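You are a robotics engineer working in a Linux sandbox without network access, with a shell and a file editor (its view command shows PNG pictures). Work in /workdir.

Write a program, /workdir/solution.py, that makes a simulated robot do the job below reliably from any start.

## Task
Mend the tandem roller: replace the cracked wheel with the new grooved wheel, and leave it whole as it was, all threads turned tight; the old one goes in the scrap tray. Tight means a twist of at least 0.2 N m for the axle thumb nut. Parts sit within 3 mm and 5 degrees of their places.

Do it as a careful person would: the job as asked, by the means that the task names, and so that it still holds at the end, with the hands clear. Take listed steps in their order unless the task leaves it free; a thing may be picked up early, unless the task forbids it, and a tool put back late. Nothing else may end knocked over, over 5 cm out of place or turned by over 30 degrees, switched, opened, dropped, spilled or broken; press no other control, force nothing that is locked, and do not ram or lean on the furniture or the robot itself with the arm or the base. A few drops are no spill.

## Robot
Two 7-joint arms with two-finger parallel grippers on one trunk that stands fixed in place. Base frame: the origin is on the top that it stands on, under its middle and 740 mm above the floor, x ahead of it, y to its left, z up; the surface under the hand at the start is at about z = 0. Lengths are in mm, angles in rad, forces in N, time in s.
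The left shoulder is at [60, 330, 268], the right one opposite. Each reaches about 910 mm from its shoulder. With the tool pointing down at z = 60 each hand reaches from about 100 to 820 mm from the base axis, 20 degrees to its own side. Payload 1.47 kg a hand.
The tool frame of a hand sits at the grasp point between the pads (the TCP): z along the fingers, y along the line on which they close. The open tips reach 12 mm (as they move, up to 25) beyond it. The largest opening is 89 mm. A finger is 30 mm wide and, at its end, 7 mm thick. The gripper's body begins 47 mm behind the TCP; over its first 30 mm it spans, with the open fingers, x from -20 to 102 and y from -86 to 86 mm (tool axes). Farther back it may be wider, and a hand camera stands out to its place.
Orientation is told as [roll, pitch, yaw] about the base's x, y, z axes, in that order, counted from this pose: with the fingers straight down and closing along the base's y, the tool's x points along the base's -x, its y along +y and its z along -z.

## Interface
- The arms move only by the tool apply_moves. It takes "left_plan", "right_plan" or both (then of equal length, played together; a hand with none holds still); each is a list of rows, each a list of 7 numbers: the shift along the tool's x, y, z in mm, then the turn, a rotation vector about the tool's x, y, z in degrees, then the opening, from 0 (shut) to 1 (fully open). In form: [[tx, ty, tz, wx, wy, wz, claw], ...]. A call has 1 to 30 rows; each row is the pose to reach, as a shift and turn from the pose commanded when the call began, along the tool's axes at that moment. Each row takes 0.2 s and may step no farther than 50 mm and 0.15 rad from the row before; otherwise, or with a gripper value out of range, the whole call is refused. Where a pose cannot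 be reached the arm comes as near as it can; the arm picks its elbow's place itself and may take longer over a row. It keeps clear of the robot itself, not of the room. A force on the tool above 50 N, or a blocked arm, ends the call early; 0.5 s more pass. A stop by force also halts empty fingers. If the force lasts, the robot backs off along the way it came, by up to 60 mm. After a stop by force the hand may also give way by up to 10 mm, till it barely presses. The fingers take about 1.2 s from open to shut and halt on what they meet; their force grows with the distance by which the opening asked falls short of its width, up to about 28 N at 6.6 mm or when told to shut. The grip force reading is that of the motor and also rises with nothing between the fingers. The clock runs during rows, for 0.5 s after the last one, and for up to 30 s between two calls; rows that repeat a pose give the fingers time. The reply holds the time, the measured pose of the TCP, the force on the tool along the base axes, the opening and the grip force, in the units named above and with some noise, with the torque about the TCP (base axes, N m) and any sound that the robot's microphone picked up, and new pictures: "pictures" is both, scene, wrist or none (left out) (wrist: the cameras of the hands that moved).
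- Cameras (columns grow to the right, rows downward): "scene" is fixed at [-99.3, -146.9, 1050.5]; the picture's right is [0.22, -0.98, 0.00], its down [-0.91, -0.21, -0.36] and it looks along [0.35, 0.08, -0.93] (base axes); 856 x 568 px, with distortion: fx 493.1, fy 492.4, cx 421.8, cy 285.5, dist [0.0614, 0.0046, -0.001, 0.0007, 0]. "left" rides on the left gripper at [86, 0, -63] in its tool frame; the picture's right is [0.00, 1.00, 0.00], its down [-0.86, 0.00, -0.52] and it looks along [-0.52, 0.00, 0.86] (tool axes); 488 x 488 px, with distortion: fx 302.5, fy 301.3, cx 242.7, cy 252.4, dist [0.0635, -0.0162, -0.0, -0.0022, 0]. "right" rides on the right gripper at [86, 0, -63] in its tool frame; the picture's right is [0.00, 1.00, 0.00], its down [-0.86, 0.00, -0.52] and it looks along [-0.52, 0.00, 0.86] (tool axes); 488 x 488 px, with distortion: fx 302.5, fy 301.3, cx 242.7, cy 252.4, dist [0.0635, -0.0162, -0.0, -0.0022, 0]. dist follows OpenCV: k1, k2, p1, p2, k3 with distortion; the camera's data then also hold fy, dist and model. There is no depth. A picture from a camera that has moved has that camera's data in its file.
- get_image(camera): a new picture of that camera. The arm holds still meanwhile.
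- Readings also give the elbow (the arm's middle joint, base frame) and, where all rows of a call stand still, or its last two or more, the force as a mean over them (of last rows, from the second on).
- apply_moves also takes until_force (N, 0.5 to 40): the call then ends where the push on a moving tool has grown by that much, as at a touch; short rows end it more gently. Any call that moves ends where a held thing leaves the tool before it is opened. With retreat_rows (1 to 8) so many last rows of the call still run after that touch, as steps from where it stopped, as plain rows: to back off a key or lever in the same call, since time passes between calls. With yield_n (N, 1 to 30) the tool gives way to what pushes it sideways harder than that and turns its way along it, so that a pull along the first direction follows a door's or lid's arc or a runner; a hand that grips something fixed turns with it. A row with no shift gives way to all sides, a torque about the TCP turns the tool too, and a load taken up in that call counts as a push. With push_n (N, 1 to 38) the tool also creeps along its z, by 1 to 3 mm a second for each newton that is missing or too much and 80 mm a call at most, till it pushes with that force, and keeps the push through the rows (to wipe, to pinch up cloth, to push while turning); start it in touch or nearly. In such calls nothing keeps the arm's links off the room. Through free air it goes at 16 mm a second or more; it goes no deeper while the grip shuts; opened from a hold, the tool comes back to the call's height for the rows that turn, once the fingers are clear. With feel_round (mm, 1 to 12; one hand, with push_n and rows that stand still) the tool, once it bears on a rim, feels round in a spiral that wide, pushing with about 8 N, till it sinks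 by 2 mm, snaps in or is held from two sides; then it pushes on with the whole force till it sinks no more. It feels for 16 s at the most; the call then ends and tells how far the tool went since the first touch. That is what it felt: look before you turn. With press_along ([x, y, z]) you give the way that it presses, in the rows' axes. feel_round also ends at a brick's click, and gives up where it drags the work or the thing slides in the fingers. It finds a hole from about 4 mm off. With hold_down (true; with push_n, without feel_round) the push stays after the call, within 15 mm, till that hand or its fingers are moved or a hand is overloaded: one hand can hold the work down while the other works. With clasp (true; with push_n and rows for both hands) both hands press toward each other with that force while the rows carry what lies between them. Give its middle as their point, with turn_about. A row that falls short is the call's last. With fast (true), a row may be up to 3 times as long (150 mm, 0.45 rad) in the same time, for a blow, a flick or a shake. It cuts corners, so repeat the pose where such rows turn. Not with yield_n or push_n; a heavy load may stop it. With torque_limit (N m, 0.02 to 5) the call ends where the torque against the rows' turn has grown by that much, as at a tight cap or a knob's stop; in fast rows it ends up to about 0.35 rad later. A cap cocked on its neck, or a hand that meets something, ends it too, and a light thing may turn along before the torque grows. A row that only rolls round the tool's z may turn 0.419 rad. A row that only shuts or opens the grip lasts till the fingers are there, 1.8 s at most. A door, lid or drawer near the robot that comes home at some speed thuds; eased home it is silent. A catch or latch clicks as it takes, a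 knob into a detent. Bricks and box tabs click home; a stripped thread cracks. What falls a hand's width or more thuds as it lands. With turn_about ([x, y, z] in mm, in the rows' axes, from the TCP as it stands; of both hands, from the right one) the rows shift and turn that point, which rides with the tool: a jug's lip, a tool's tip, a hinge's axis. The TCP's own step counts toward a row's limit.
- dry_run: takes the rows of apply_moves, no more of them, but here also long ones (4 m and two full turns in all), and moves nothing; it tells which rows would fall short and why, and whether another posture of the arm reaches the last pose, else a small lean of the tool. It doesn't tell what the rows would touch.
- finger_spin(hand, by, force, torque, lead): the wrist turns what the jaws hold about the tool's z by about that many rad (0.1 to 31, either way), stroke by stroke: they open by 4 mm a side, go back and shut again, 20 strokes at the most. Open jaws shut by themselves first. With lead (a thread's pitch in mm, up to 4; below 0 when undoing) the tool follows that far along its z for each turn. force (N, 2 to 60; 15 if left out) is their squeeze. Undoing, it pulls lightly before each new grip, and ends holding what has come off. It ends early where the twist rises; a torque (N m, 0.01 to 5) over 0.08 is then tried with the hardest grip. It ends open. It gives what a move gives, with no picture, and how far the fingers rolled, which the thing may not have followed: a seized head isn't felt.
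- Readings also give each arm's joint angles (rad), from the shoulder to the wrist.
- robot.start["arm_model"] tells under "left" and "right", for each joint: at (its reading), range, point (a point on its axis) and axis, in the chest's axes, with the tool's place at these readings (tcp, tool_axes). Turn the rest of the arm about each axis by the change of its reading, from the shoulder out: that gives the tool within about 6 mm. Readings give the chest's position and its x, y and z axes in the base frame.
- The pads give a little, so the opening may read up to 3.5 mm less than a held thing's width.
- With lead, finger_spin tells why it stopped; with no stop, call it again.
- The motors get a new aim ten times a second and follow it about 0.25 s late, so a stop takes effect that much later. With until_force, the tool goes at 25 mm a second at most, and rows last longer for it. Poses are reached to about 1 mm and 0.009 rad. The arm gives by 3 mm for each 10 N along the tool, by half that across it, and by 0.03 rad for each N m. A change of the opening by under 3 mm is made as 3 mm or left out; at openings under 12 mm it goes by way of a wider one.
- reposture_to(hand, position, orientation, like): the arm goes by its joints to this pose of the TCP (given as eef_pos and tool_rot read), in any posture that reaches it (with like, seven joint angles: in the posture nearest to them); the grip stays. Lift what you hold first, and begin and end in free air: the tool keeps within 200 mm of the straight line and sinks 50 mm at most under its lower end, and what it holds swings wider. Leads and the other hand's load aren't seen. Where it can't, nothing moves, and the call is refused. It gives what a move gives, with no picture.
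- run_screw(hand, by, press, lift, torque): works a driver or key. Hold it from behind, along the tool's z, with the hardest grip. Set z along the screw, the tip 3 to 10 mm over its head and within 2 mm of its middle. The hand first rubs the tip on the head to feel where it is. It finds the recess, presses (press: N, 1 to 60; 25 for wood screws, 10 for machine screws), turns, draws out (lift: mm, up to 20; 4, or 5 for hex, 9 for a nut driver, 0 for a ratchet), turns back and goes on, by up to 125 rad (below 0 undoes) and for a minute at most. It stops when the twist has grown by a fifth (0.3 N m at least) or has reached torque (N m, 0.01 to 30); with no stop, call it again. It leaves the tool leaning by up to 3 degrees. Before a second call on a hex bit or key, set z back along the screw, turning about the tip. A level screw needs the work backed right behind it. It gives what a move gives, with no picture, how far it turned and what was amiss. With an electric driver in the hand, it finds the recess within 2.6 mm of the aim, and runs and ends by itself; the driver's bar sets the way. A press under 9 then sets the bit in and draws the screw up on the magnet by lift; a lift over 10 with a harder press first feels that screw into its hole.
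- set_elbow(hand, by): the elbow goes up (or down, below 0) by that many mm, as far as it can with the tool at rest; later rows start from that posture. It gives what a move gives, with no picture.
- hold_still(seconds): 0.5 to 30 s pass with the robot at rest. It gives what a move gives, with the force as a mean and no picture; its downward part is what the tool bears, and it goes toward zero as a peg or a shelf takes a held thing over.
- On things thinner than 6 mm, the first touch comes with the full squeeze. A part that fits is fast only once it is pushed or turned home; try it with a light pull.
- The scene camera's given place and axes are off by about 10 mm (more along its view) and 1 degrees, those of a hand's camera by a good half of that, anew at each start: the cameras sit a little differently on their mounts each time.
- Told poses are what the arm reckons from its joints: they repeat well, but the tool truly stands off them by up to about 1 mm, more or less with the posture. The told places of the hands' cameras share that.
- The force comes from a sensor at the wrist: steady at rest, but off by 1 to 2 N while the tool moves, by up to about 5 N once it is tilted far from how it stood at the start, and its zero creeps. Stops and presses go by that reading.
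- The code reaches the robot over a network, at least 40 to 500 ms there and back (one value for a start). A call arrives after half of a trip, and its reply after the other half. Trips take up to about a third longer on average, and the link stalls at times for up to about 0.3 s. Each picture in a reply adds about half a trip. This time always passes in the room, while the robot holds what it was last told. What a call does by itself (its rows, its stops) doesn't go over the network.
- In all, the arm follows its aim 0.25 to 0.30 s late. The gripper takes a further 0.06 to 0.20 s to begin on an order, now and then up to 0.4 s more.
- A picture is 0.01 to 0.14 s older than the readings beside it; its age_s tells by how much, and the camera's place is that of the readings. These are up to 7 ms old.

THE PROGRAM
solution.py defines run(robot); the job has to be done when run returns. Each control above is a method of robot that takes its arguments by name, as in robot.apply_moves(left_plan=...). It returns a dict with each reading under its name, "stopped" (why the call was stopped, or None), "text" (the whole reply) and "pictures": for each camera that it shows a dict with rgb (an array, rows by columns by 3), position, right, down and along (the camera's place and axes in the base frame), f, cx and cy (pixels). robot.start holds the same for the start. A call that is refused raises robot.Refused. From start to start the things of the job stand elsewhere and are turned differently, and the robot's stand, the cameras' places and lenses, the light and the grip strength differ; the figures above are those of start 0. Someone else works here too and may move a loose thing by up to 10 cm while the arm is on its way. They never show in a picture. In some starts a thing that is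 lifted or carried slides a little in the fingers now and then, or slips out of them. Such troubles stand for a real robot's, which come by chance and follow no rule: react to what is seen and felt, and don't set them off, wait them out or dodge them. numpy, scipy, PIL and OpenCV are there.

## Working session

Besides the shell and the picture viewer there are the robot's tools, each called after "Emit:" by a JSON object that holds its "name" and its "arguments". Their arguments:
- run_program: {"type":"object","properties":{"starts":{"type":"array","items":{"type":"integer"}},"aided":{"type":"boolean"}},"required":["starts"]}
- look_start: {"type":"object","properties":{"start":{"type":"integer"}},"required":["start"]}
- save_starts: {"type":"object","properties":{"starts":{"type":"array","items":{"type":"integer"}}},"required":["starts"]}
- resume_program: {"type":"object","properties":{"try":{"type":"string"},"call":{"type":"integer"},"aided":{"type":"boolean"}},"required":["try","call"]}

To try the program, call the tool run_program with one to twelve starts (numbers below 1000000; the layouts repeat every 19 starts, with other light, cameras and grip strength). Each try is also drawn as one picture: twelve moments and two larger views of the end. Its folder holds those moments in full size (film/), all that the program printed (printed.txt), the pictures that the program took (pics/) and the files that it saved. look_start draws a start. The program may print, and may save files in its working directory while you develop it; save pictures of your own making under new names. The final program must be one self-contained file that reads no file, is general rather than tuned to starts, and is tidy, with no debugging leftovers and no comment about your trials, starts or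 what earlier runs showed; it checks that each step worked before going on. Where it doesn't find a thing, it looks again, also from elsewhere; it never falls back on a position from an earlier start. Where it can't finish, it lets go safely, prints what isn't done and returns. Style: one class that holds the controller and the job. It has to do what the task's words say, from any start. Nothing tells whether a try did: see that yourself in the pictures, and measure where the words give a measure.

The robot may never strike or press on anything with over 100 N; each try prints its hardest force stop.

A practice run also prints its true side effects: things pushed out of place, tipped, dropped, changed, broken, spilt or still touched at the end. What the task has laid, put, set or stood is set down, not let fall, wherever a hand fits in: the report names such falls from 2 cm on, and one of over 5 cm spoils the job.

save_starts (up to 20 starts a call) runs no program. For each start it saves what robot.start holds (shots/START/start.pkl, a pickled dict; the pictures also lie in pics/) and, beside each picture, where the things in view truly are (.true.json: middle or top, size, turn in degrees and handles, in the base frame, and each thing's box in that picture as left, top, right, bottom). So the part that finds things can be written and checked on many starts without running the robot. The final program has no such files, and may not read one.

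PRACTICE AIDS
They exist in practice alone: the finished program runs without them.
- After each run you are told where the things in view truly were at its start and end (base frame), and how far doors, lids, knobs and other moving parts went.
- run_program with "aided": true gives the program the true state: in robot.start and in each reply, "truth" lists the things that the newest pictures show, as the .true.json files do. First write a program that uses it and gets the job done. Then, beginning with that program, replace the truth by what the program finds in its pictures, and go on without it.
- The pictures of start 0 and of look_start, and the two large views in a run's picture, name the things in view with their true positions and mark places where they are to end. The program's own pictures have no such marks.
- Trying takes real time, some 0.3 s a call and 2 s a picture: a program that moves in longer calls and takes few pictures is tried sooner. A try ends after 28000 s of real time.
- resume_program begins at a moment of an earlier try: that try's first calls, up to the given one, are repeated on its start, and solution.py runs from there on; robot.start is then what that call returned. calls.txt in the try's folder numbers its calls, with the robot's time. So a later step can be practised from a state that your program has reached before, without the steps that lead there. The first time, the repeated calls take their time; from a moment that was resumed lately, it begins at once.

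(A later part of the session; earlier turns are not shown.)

```bash
cd /workdir; sed -n 420,805p src/e_job.py; cat dev/drive.py dev/hook.py mk.sh
```

```text
        x, y = (np.mgrid[-half:half + 1, -half:half + 1] * step + self.roller[:2, 3, None, None])
        cells = pose(x.ravel(), y.ravel())
        bare = np.max([self.sample(view, 'bench', cells, np.zeros((1, 3))) for view in self.overview], 0)
        bare = cv2.medianBlur(np.uint8(bare.reshape(x.shape) > 0.5), 3)
        room = step * cv2.distanceTransform(np.pad(bare, 1), cv2.DIST_L2, 5)[1:-1, 1:-1]
        places = self.grid(self.roller, 400, 20)
        if part.shape is COVER:
            places = np.concatenate([places @ pose(yaw=yaw_of(self.roller) + turn) for turn in (0, 90)])
        spots = placed(places, np.outer((-60, 0, 60) if part.shape is COVER else (0,), (1, 0, 0)))
        index = np.rint((spots[..., :2] - self.roller[:2, 3]) / step).astype(int) + half
        good = room[index[..., 0], index[..., 1]].min(1) > 55
        for hand in hands:
            radius = norm(places[:, :2, 3] - self.shoulder[hand], axis=1)
            good &= (radius > REACH[0] + 50) & (radius < REACH[1] - 50)
        for column in self.columns:
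            good &= norm(spots[..., :2] - column, axis=-1).min(1) > 215
        for taken in self.taken:
            good &= apart(places, taken) > 100
        cost = apart(places, self.roller) + 0.3 * apart(places, self.here())
        beside = inv(self.roller) @ places
        along, across = beside[:, :2, 3].T
        cost += np.abs(along - (inv(self.roller) @ part.seat)[0, 3])    # go straight off the roller
        if part.shape is COVER:
            cost += np.abs(along) + 60 * np.abs(beside[:, 1, 0]) + 40 * (across > 0)
        elif part.shape is NUT:                                         # leave the cover its place
            cost += 200 * ((np.abs(along) < 135) & (np.abs(across) < 195))
        halfway = spots[..., :2] + (self.roller - places)[:, None, :2, 3] / 2
        for other in self.parts:
            if other is not part and other.place == 'bench':
                good &= norm(spots[..., :2] - other.pose[:2, 3], axis=-1).min(1) > 75
                cost += 3 * np.maximum(65 - norm(halfway - other.pose[:2, 3], axis=-1).min(1), 0)
        return places[good][np.argsort(cost[good])]

    def lay(self, part, goal, place, spare=12):
        """Lower the part in the hand until it rests, and let go."""
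        self.travel(raised(goal, 45))
        self.feel(raised(goal, 12), 4, step=4)
        rests = self.feel(raised(goal, -10), 4) and self.here()[2, 3] < goal[2, 3] + 11
        if self.sure and not rests:
            self.sure = False
            self.taken.append(goal)
            raise RuntimeError('it does not come to rest where it should')
        rest = self.here() @ self.grip
        part.pose = pose(*rest[:2, 3], TRAY_FLOOR if place == 'tray' else 0, yaw_of(rest))
        self.let_go(part, place if self.sure else 'lost', spare)

    def park(self, part, for_hand=None):
        """Set the part in the hand down on a free place on the bench, as level as may be."""
        opening = min(part.shape.width + 22, FULL_OPENING)
        level = pitched(np.clip(levelling(self.grip[:3, 2]), *PITCH_RANGE))
        if abs(self.grip[1, 2]) > 0.7:          # held by its faces: lean it, and it settles flat
            level = motion([0, 0, 0, 35 * np.sign(self.grip[1, 2]), 0, 0])
        level = pose(*-(level @ self.grip)[:2, 3]) @ level
        level = raised(level, -placed(level, self.hull(self.grip_width))[:, 2].min())
        yaws = np.arange(0, 360, 180 if part.shape is COVER else 30)
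        again = pose(yaw=self.cover_yaws[0] + yaw_of(self.grip) if part.shape is COVER else 0)
        tried = []
        for place in self.bench_places(part, {self.hand, for_hand or self.hand}):
            if len(tried) > 40 or any(apart(place, other) < 35 for other in tried):
                continue
            goals = [goal for goal in place @ pose(yaw=yaws) @ level if self.wrist_is_free(goal)
                     and max(abs(self.roll_at(goal)), abs(self.roll_at(goal @ again))) < 120]
            if goals:
                goals = [goal for goal, depth in zip(goals, self.overlap(goals, opening, 25))
                         if depth <= 0]
            if goals:
                goals.sort(key=lambda goal: abs(self.roll_at(goal) - self.roll_at(self.here())))
                goal = self.choose([goals[:3]], opening, back=45)
                if goal is not None:
                    return self.lay(part, goal, 'bench')
                tried.append(place)
        raise RuntimeError('there is no free place on the bench')

    def view_tray(self):
        """Hover over the tray and see where it stands now."""
        for _ in range(4):
            goal = self.choose(self.hand_poses(self.tray, 128, lean_too=True)
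                               + self.hand_poses(self.tray, 105), self.opening[self.hand], back=0)
            if goal is None:
                raise RuntimeError('the hand cannot get over the tray')
            self.travel(goal)
            view = self.look()
            seen = self.recognise(view, TRAY, self.tray, 130)
            if seen is not None and apart(seen, self.tray) < 25:
                self.tray = seen
                return view
            for height in (200, 380):
                for view in self.views_round(self.tray, height) if seen is None else ():
                    seen = self.recognise(view, TRAY, self.tray, height) if seen is None else seen
            if seen is None:
                raise RuntimeError('the tray is nowhere to be seen')
            self.tray = seen
        raise RuntimeError('the tray is not found at rest')

    def scrap(self, wheel):
        """Lay the wheel in the hand into the tray and see that it lies there."""
        self.view_tray()
        yaws = yaw_of(self.tray) + np.array([90, -90, 0, 180])
        inward = pose(*self.shoulder[self.hand])
        places = sorted(self.tray @ pose([0, -12, 12], 0, TRAY_FLOOR), key=lambda place: (
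            round(abs(self.least_lean(place))), apart(place, self.tray), apart(place, inward)))
        groups = [[goal @ pose(*-self.grip[:2, 3]) for goal in group] for place in places[:2]
                  for group in self.hand_poses(place, -self.grip[2, 3], yaws, lean_too=True)]
        groups = [[raised(goal, TRAY_FLOOR - placed(goal, self.hull(48))[:, 2].min()) for goal in group]
                  for group in groups]
        goal = self.choose(groups, wheel.shape.width + 6, back=45, least_room=4)
        if goal is None:
            raise RuntimeError('the hand cannot get into the tray')
        self.lay(wheel, goal, 'tray', spare=6)
        self.check_scrapped(wheel)

    def check_scrapped(self, wheel):
        view = self.view_tray()
        found = self.sightings(view, OLD_WHEEL, self.grid(self.tray, 50, 4, TRAY_FLOOR), 4, None)
        self.note('scrapped', found[:1])
        if not found or found[0][0] < 0.4:
            wheel.place = 'lost'
            raise RuntimeError('it does not lie in the tray')
        wheel.pose = found[0][1]

    # ------------------------------------------------------------------ threads

    def roll_range(self, nut):
        """How far the hand can roll either way where it is."""
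        start, now = self.here(), self.roll_at(self.here())
        ends = []
        for way in (-1, 1):
            turns = way * np.arange(0, WRIST_LIMIT - way * now + 1, 10.0)
            poses = start @ pose(yaw=turns)
            blocked = self.overlap(poses, NUT.width + 13, 14, nut) > 0
            short = self.first_short(poses)
            count = min(np.argmax(blocked) if blocked.any() else len(turns),
                        len(turns) if short is None else short - 1)
            ends.append(now + turns[max(count - 1, 0)])
        if ends[1] - ends[0] < 50:
            raise RuntimeError('the hand has no room to turn')
        return ends

    def regrip(self, nut, roll):
        """Open, roll back and take the nut again, squarely on its axis."""
        if self.opening[self.hand] == 0:
            self.jaws(NUT.width + 11)
        self.roll(roll - self.roll_at(self.here()))
        self.settle(pose(*raised(nut.pose, NUT.grasp)[:3, 3], yaw_of(self.here())))
        self.close_on(nut)

    def stroke(self, nut, to_roll, **options):
        """Turn the nut, following its thread; tell whether the turn was stopped."""
        before = self.roll_at(self.here())
        stopped = self.roll(to_roll - before, LEAD * (to_roll - before) / 360, **options)
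        climb = LEAD * (self.roll_at(self.here()) - before) / 360
        nut.pose[2, 3] = np.clip(nut.pose[2, 3] + climb, NUT_Z, THREAD_START)
        nut.turns += abs(climb) / LEAD
        return stopped

    def undo(self, nut):
        """Turn a nut until a light pull lifts it; it ends in the fingers."""
        low, high = self.roll_range(nut)
        nut.turns = 0
        while nut.turns < 12:
            self.regrip(nut, low)
            if self.stroke(nut, high):
                raise RuntimeError('the hand met something while it turned the nut')
            start = self.here()
            if nut.pose[2, 3] > THREAD_START - 0.3 and not self.feel(raised(start, 6), 4, step=1):
                nut.pose = raised(nut.pose, self.here()[2, 3] - start[2, 3])
                return
        raise RuntimeError('the nut does not come off')

    def tighten(self, nut):
        """Run a nut down from the start of its thread, and turn it tight."""
        low, high = self.roll_range(nut)
        nut.turns = 0
        if self.roll_at(self.here()) < low + 30:
            self.regrip(nut, high)
        while not self.stroke(nut, low, torque_limit=0.15,
                              step=23.5 if nut.pose[2, 3] > NUT_Z + 1.2 else 11):
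            if nut.turns > THREAD_START - NUT_Z + 3:
                raise RuntimeError('the nut does not get tight')
            self.regrip(nut, high)
        self.note('ran down', nut.turns)
        if nut.turns < THREAD_START - NUT_Z - 1.5:
            raise RuntimeError('the nut jams on its thread')
        twist = self.turn_on(nut, low, high)
        if twist < 1.25 * TIGHT:
            twist = max(twist, self.turn_on(nut, low, high))
        if twist < 1.05 * TIGHT:
            raise RuntimeError('the nut is not tight enough')
        nut.pose[2, 3] = NUT_Z

    def turn_on(self, nut, low, high):
        """Turn a seated nut on in small steps; give the greatest twist that it took."""
        self.jaws(NUT.width + 11)
        slack = self.reading('ft_torque')[2]
        self.regrip(nut, min(high, max(self.roll_at(self.here()), low + 130)))
        twist = 0
        for count in range(min(int((self.roll_at(self.here()) - low) / 5), 26)):
            self.roll(-5)
            twist = max(twist, self.reading('ft_torque')[2] - slack)
            if twist > 1.45 * TIGHT or (count > 14 and twist > 1.25 * TIGHT):
                break
        self.note('twist', twist, count)
        return twist

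    # ------------------------------------------------------------------ putting on the studs

    def see_grip(self):
        """Check that the part lies in the fingers as it was taken; if it slid, set it down."""
        part, expected = self.load, self.here() @ self.grip
        view = self.look()
        seen, _ = self.sharpen(view, part.shape, expected, [2.5, 0.7, 0, 0, 0, 0])
        shift = (inv(self.here()) @ seen)[0, 3] - self.grip[0, 3]
        match = self.rim_match(view, part.shape.top, seen)[0]
        self.note('grip', shift, match, _)
        if abs(shift) > 2.4 + part.doubts or match < 0.33 - 0.05 * part.doubts:
            part.doubts += 1
            self.sure = False
            raise RuntimeError('it slid in the fingers')
        self.grip[0, 3] += shift / 2

    def find_seat(self, goal, gap):
        """Lower the hand gently here and there till it gets down; give the offset, or None."""
        places, gaps = list(SEARCH), []
        while places:
            aside = places.pop(0)
            self.settle(pose(*aside[:2], gap + 2.5) @ goal)
            self.feel(raised(self.here(), goal[2, 3] - 5 - self.here()[2, 3]), 7, step=2.5)
            gap = self.here()[2, 3] - goal[2, 3]
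            self.note('gap', gap, aside)
            if gap < 2.5:
                return aside
            if gap < min(gaps, default=0) - 1:      # on the chamfer: the hole is close by
                places = [*(aside + 0.8 * SEARCH[1:8]), *places]
            gaps.append(gap)
        return None

    def mount_part(self, part):
        """Put the part in the hand over its stud or studs, down to its seat."""
        seat = part.seat if part.shape is not NUT else pose(*part.seat[:2, 3], THREAD_START)
        yaws = self.grasp_yaws(part.shape, seat, True)
        if part.shape is COVER:
            yaws = [yaw_of(seat) - yaw_of(self.grip)]
        over = STUD_TOP + 10 - seat[2, 3]
        part.place = 'roller'
        goal = self.choose(self.hand_poses(seat, part.shape.grasp, yaws), part.shape.width + 12,
                           part, back=over)
        part.place = 'hand'
        if goal is None:
            self.sure = False
            raise RuntimeError('the hand cannot get to its seat')
        self.travel(raised(goal, over))
        self.see_grip()
        goal = goal @ pose(*-self.grip[:3, 3] - [0, 0, part.shape.grasp])
        aside = self.find_seat(goal, over - 7.5)
        if aside is None:
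            self.follow(self.line(raised(goal, over)))
            self.sure = False
            raise RuntimeError('it does not go down to its seat')
        part.pose = pose(*aside) @ seat
        if part.shape is NUT:
            part.place, self.load = 'roller', None
            self.tighten(part)
        self.let_go(part, 'roller')

    # ------------------------------------------------------------------ the job

    def back_off(self):
        """After a mishap, free the hand and lift it clear."""
        if self.load is None and self.opening[self.hand] == 0:
            self.jaws(min(self.reading('width') + 12, FULL_OPENING))
        if self.here()[2, 3] < 90:
            self.feel(raised(self.here(), 90 - self.here()[2, 3]), 15, step=4)

    def lies_free(self, part):
        return (part.place == 'astray' and part.pose[2, 3] == 0 and not self.least_lean(part.pose)
                and self.depth_in(placed(part.pose, part.shape.body), 40, part).max() <= 0)

    def step_with(self, part, deliver):
        """Do the next thing that brings a part on; tell whether it has arrived."""
        hand = self.main_hand
        if deliver == self.scrap and abs(self.least_lean(self.tray, hand)) > 30:
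            hand = self.hand_for(self.tray, hand)
        if part.place == 'lost':
            self.locate(part)
            if deliver == self.park and self.lies_free(part):
                part.place = 'bench'
        elif part.place == 'tray' or (part.place == 'bench' and deliver == self.park):
            return True
        elif self.load is None:
            self.use(hand if part.place == 'roller' else self.hand_for(part.pose, hand))
            self.take(part)
        elif self.hand == hand and self.held_squarely():
            deliver(part)
            return True
        else:
            self.park(part, hand)
        return False

    def transfer(self, part, deliver):
        """Bring a part from wherever it is to where it belongs, trying again after mishaps."""
        troubles = []
        for _ in range(45):
            try:
                if self.step_with(part, deliver):
                    return
            except RuntimeError as trouble:
                self.note('TROUBLE', part.name, str(trouble))
                troubles.append(str(trouble))
                if troubles.count(str(trouble)) > 7:
                    break
                with suppress(RuntimeError):
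                    self.back_off()
        raise RuntimeError(f'the {part.name}: {troubles[-1] if troubles else "it does not lie level"}')

    def add_part(self, name, shape, frame, place='roller'):
        self.parts.append(SimpleNamespace(name=name, shape=shape, pose=frame.copy(), place=place,
                                          seat=frame, doubts=0, misses=[], shoves=[]))
        return self.parts[-1]

    def open_roller(self):
        self.cover = self.add_part('cover', COVER, self.roller @ pose(0, COVER_Y, COVER_Z))
        self.nuts, self.spacers, self.wheels = (
            [self.add_part(name, shape, self.roller @ pose(x, 0, z)) for x in (-STUD_X, STUD_X)]
            for name, shape, z in (('thumb nut', NUT, NUT_Z), ('spacer', SPACER, SPACER_Z),
                                   ('wheel', NEW_WHEEL, WHEEL_Z)))
        for part in (*self.nuts, self.cover):
            self.transfer(part, self.park)

    def remove_cracked_wheel(self):
        self.stud = self.find_cracked_wheel()
        wheel = self.wheels[self.stud]
        wheel.name, wheel.shape, self.new_wheel.seat = 'cracked wheel', OLD_WHEEL, wheel.seat
        self.transfer(self.spacers[self.stud], self.park)
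        self.transfer(wheel, self.scrap)

    def fit_new_wheel(self):
        for part in (self.new_wheel, self.spacers[self.stud]):
            self.transfer(part, self.mount_part)

    def close_roller(self):
        for part in (self.cover, *self.nuts):
            self.transfer(part, self.mount_part)

    def inspect(self):
        """See from several sides that the cover and the nuts sit in their places."""
        views = self.views_round(self.roller, 150)
        self.travel(self.home())
        for part in (self.cover, *self.nuts):
            matches = [self.sharpen(view, part.shape, part.seat, [1, 1, 0, 0, 0, 0]) for view in views]
            self.note('inspect', part, [(apart(frame, part.seat), match) for frame, match in matches])
            if sum(match > 0.4 and apart(frame, part.seat) < 3 for frame, match in matches) < len(views) / 2:
                raise RuntimeError(f'the {part.name} is not seen in its place')

    def give_up(self):
        """Set down what the hand holds, and lift the hand clear."""
        with suppress(RuntimeError):
            if self.load:
                self.park(self.load)
        with suppress(RuntimeError):
            if self.load:
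                self.feel(raised(self.here(), -self.here()[2, 3]), 4)
                self.let_go(self.load, 'astray')
        with suppress(RuntimeError):
            self.back_off()

    def mend(self):
        steps = [('find the roller, the tray and the new wheel', self.survey),
                 ('measure the roller', self.measure_roller),
                 ('take off the nuts and the cover', self.open_roller),
                 ('lay the cracked wheel in the scrap tray', self.remove_cracked_wheel),
                 ('fit the new wheel and its spacer', self.fit_new_wheel),
                 ('put the cover on and turn the nuts tight', self.close_roller),
                 ('check the mended roller', self.inspect)]
        for index, (_, step) in enumerate(steps):
            try:
                step()
            except Exception as trouble:
                self.note('FAILED', trouble)
                print(f'Stopped: {trouble}. Not done:', '; '.join(name for name, _ in steps[index:]))
                self.give_up()
                return
        print('The roller is mended, and the cracked wheel lies in the scrap tray.')

    def note(self, *things):
        pass

DROPS = {}
BIAS = 0
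COVER_DROPS = 6
class Dev(RollerMender):
    def note(s,*a):
        s.robot.log('##',*[_fmt(x) for x in a])
        if a[0]=='TROUBLE':
            s.robot.troubles.append(f'{s.robot.n}:{a[1][:6]}:{a[2][:34]}')
        if a[0]=='FAILED': s.robot.log(_tb.format_exc())
        if a[0]=='gap' and a[1]>2.5: s.robot.troubles.append('p')
        if a[0]=='twist': s.robot.troubles.append('tw%.2f'%a[1])
        if a[0] in('recognise','on roller','grip','hold','spot') and s.robot.start.get('truth'):
            p=a[2][:2,3] if a[0]=='spot' else s.here()[:2,3]; T=[t for t in s.robot.lasttruth if 'centre' in t and t['name'] not in('leaflet','tandem roller carriage') and norm(np.array(t['centre'][:2])-p)<45]
            s.robot.log('   truth',*[f"{t['name'][:7]}{t['centre']}y{t['yaw']}t{t['tilt']}" for t in T])
    def look(s,camera=None):
        v=RollerMender.look(s,camera)
        if s.load: s.robot.meta[-1]['grip']=s.grip.copy()
        return v
    def spot(s,views,part,near,radius):
        s.robot.meta[-1]['spot']=dict(n=len(views),shape=part.shape.colour,near=near.copy(),radius=radius,others=s.likes_of(part),roller=s.roller,tray=s.tray)
        out=RollerMender.spot(s,views,part,near,radius); s.robot.meta[-1]['spot']['out']=out; return out
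    def step_with(s,part,deliver):
        if not hasattr(part,'drops'): part.drops=DROPS.get(part.shape.colour,0); s.rng=getattr(s,'rng',None) or np.random.default_rng(int(abs(s.roller[0,3])*1000)+21)
        if s.load is not None and s.hand==s.main_hand and s.held_squarely() and part.drops>0:
            part.drops-=1; r=s.rng; here=s.here()
            at=s.roller@pose(r.uniform(-70,70),r.choice([-22,8,38])+r.uniform(-14,14),60+part.shape.grasp)
            for turn in (0,30,-30,60,-60):
                goal=pose(*at[:3,3],yaw_of(here)+turn)@pitched(r.uniform(-10,10))
                if s.route(goal): break
            else: return False
            s.travel(goal); s.robot.log('## DROP',part.name,_fmt(inv(s.roller)@goal)); part.pose=s.here()@s.grip; s.load=None; part.place='lost'
            s.jaws(min(part.shape.width+30,88)); s.command('hold_still',seconds=1.0); s.robot.troubles.append('D'); return False
        return RollerMender.step_with(s,part,deliver)
    def transfer(s,part,deliver):
        for k in range(4):
            try: return RollerMender.transfer(s,part,deliver)
            except RuntimeError as e:
                if not DROPS or 'lie level' not in str(e): raise
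    def mount_part(s,part):
        if not BIAS: return RollerMender.mount_part(s,part)
        seat=part.seat; a=s.rng.uniform(0,6.3); part.seat=pose(BIAS*np.cos(a),BIAS*np.sin(a))@seat
        try: return RollerMender.mount_part(s,part)
        finally: part.seat=seat
    def let_fall(s,part):
        r=s.rng; here=s.here()
        at=s.roller@pose(r.uniform(-12,12),8+r.choice([-1,1])*r.uniform(3,58),57+part.shape.grasp)
        small=r.random()<0.45
        if small: at=s.roller@pose(r.uniform(-1,1),8+r.uniform(-6,4),57+part.shape.grasp)
        yaws=sorted([yaw_of(s.roller),yaw_of(s.roller)+180],key=lambda y:abs(s.roll_at(pose(*at[:3,3],y))))
        goal=pose(*at[:3,3],yaws[0]+r.uniform(-8,8)*(0.1 if small else 1))
        if small: goal=pose(*at[:3,3],yaw_of(s.roller)-yaw_of(s.grip))@pose(*-s.grip[:2,3])
        if not s.route(goal): return
        s.travel(goal); s.robot.log('## DROP',part.name,_fmt(inv(s.roller)@goal)); part.pose=s.here()@s.grip; s.load=None; part.place='lost'
        s.jaws(min(part.shape.width+30,88)); s.command('hold_still',seconds=1.0); s.robot.troubles.append('D')
    def remove_cracked_wheel(s):
        if not COVER_DROPS: return RollerMender.remove_cracked_wheel(s)
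        for k in range(COVER_DROPS):
            RollerMender.transfer(s,s.cover,s.let_fall); RollerMender.transfer(s,s.cover,s.park)
        raise RuntimeError('TEST OVER')
def run(robot):
    t=Tap(robot); t.troubles=[]; m=Dev(t); t.ctl=m
    m.mend(); print(*t.troubles[:40]); t.done()

# ---- development harness
import pickle as _pickle, time as _time, traceback as _tb
class Tap:
    def __init__(s, robot):
        s._r=robot; s.start=robot.start; s.Refused=robot.Refused; s.n=0; s.f=open('log.txt','w'); s.meta=[]; s.ctl=None; s.truth={}; s.clock=0; s.lasttruth=robot.start.get('truth')
    def log(s,*a):
        print(s.n,round(s.clock,1),*a,file=s.f,flush=True)
    def where(s):
        import sys
        f=sys._getframe(2); out=[]
        while f:
            if f.f_code.co_name not in ('command','play','call','<genexpr>','<listcomp>','run','<lambda>','wrapped') and f.f_globals is globals(): out.append(f.f_code.co_name)
            f=f.f_back
        return '<'.join(out[:4])
    def __getattr__(s,name):
        def call(**kw):
            w=s.where()
            try: rep=getattr(s._r,name)(**kw)
            except s._r.Refused as e:
                s.log('REFUSED',name,w,str(e)[:300]); raise
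            s.n+=1; h=s.ctl.hand if s.ctl else 'left'
            if 'clock' in rep: s.clock=rep['clock']
            if rep.get('truth'): s.lasttruth=rep['truth']
            extra=[l[:330] for l in rep['text'].split('\n') if not l.startswith(('left_','right_','chest','clock','left joints','right joints'))]
            if name=='get_image':
                c=kw['camera']; p=rep['pictures'][c]
                s.meta.append(dict(n=s.n,camera=c,where=w,position=np.array(p['position']),hand=s.ctl.here(),truth=rep.get('truth'),opening=s.ctl.opening[h],load=s.ctl.load.name if s.ctl.load else None,mount={k:v.copy() for k,v in s.ctl.mount.items()}))
                s.log('pic',c,w)
            elif name=='dry_run': s.log('dry',w,*[e[:200] for e in extra if 'short' in e])
            else:
                s.ctl.state=rep; fr=s.ctl.here(); y,l=yaw_and_lean(fr)
                s.log(name[:6],w,h[0],rep[h+'_eef_pos'],'yaw %.1f lean %.1f'%(y,norm(l)),'F',rep[h+'_force'],'Tz',rep[h+'_ft_torque'][2],'w',rep[h+'_width'],'g',rep[h+'_grasp_force'],'q',np.round(rep[h+'_joint angles'],1).tolist(),*extra)
            return rep
        return call
    def done(s):
        _pickle.dump(s.meta,open('meta.pkl','wb')); s.f.close()
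def _fmt(x):
    if isinstance(x,np.ndarray) and x.ndim==3: return _fmt([x[0],x[-1]])
    if isinstance(x,np.ndarray):
        if x.shape==(4,4): return '<%.1f %.1f %.1f y%.1f l%.1f>'%(*x[:3,3],yaw_of(x),norm(yaw_and_lean(x)[1]))
        return str(np.round(x,2).tolist())
    if isinstance(x,(float,np.floating)): return '%.2f'%x
    if isinstance(x,(list,tuple)): return '['+', '.join(_fmt(y) for y in x)+']'
    if isinstance(x,SimpleNamespace): return getattr(x,'name','?')
    return str(x)
#!/bin/bash
cd /workdir; cat src/a_head.py src/b_class.py src/c_motion.py src/d_vision.py src/e_job.py dev/hook.py dev/drive.py > solution.py; python3 -c "import solution" && wc -l solution.py
```

```bash
cd /workdir; ls runs | tail -20; grep -n "##" runs/029_start10/log.txt | cut -c1-170 | tail -60
```

```text
027_start10
027_start12
027_start14
027_start2
027_start37
027_start6
028_start10
028_start12
028_start14
028_start2
028_start37
028_start6
029_start0
029_start10
029_start12
029_start14
029_start16
029_start2
029_start3
029_start6
42:41 60.0 ## leaflet <465.4 -170.7 0.0 y-87.7 l0.0> 21.74
89:87 112.9 ## calibrate 18 [-2.4, 1.07, 2.45, -0.24, 0.26, 0.23, 5.2, 15.23, -1.78] 0.28
90:87 112.9 ## calibrate 18 [-2.46, 1.14, 2.46, -0.22, 0.28, 0.21, -0.03, 0.0, -0.01] 0.28
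91:87 112.9 ## leaflet <464.6 -171.6 0.0 y-87.4 l0.0> 25.50
96:91 121.1 ## on roller brass <235.1 -110.4 37.0 y-90.4 l0.0> 1.00
138:131 213.2 ## hold thumb nut
152:143 231.5 ## on roller brass <235.3 -188.4 37.0 y-90.4 l0.0> 1.00
199:188 328.8 ## hold thumb nut
214:201 346.8 ## on roller dark <242.5 -148.0 29.0 y-90.3 l0.0> 0.95
223:208 357.9 ## hold cover
237:220 374.0 ## recognise dark <354.3 -148.8 0.0 y-91.0 l0.0> 0.99
246:227 385.5 ## hold cover
252:231 391.0 ## DROP cover <-0.9 4.0 82.0 y-180.0 l0.0>
268:246 411.3 ## spot dark <248.5 -150.9 43.7 y90.4 l122.3> 1.32 1062
270:246 411.3 ## located astray <241.3 -150.9 39.2 y-90.4 l57.7>
274:249 411.3 ## odd [<226.2 -147.6 71.1 y89.9 l32.3>] 22.50 15.23
282:256 431.5 ## hold cover
304:276 461.9 ## spot dark <407.8 131.1 -0.4 y-91.6 l0.6> 1.85 1010
306:276 461.9 ## located astray <407.8 131.1 0.0 y-91.6 l0.0>
313:282 479.6 ## hold cover
327:294 498.8 ## recognise dark <354.7 -149.9 0.0 y-90.8 l0.0> 0.98
332:297 505.1 ## hold cover
338:301 510.5 ## DROP cover <0.0 7.6 82.0 y180.0 l0.0>
354:316 531.0 ## spot dark <245.2 -149.5 47.1 y89.7 l146.4> 1.59 1531
356:316 531.0 ## located astray <240.5 -149.5 40.0 y-90.3 l33.6>
358:317 531.0 ## odd [<252.6 -146.5 66.1 y89.7 l33.6>] 60.00 7.21
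365:323 551.1 ## hold cover
372:328 557.9 ## TROUBLE cover it left the fingers
388:343 576.9 ## spot dark <335.8 -143.9 28.9 y-90.4 l2.0> 1.53 1405
390:343 576.9 ## located astray <335.8 -143.9 28.9 y-90.4 l2.0>
392:344 576.9 ## odd [<335.0 -146.9 50.9 y-90.4 l2.0>] 60.00 0.20
399:350 592.5 ## hold cover
421:370 618.0 ## spot dark <382.3 -150.4 -0.8 y-90.3 l0.1> 1.26 1029
423:370 618.0 ## located astray <382.3 -150.4 0.0 y-90.3 l0.0>
428:374 625.6 ## recognise dark <382.2 -149.9 0.0 y-89.8 l0.0> 0.75
434:378 632.1 ## TROUBLE cover the fingers met something on the way down
448:391 650.5 ## spot dark <382.1 -150.5 -0.4 y-90.3 l0.3> 1.28 1097
450:391 650.5 ## located astray <382.1 -150.5 0.0 y-90.3 l0.0>
459:399 670.1 ## TROUBLE cover the fingers met something on the way down
473:412 688.5 ## spot dark <382.3 -150.5 -0.3 y-90.1 l0.3> 1.25 1111
475:412 688.5 ## located astray <382.3 -150.5 0.0 y-90.1 l0.0>
481:417 704.2 ## TROUBLE cover the fingers met something on the way down
495:430 722.5 ## spot dark <382.2 -150.6 -0.4 y-90.2 l0.4> 1.26 1101
497:430 722.5 ## located astray <382.2 -150.6 0.0 y-90.2 l0.0>
503:435 737.7 ## TROUBLE cover the fingers met something on the way down
517:448 756.0 ## spot dark <382.0 -150.6 -0.3 y-90.3 l0.3> 1.25 1088
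519:448 756.0 ## located astray <382.0 -150.6 0.0 y-90.3 l0.0>
525:453 771.7 ## TROUBLE cover the fingers met something on the way down
539:466 790.5 ## spot dark <381.9 -150.3 -0.6 y-90.3 l0.1> 1.26 1078
541:466 790.5 ## located astray <381.9 -150.3 0.0 y-90.3 l0.0>
548:472 807.3 ## TROUBLE cover the fingers met something on the way down
562:485 826.1 ## spot dark <382.0 -150.5 -0.1 y-90.3 l0.7> 1.26 1086
564:485 826.1 ## located astray <382.0 -150.5 0.0 y-90.3 l0.0>
570:490 841.7 ## TROUBLE cover the fingers met something on the way down
584:503 860.1 ## spot dark <382.0 -150.4 -0.4 y-90.3 l0.2> 1.23 1079
586:503 860.1 ## located astray <382.0 -150.4 0.0 y-90.3 l0.0>
592:508 876.0 ## TROUBLE cover the fingers met something on the way down
593:508 876.0 ## FAILED the cover: the fingers met something on the way down
```

```bash
cd /workdir; cat dev/lg.sh
```

```text
#!/bin/bash
# lg.sh RUN FROM TO
awk -v a=$2 -v b=$3 '$1+0>=a && $1+0<=b' /workdir/runs/$1/log.txt | sed -e 's/<transfer.* \([lr] \[\)/ \1/; s/<fetch//; s/first_short<//; s/hand would fall short: row/SHORT/' | cut -c1-${4:-210}
```

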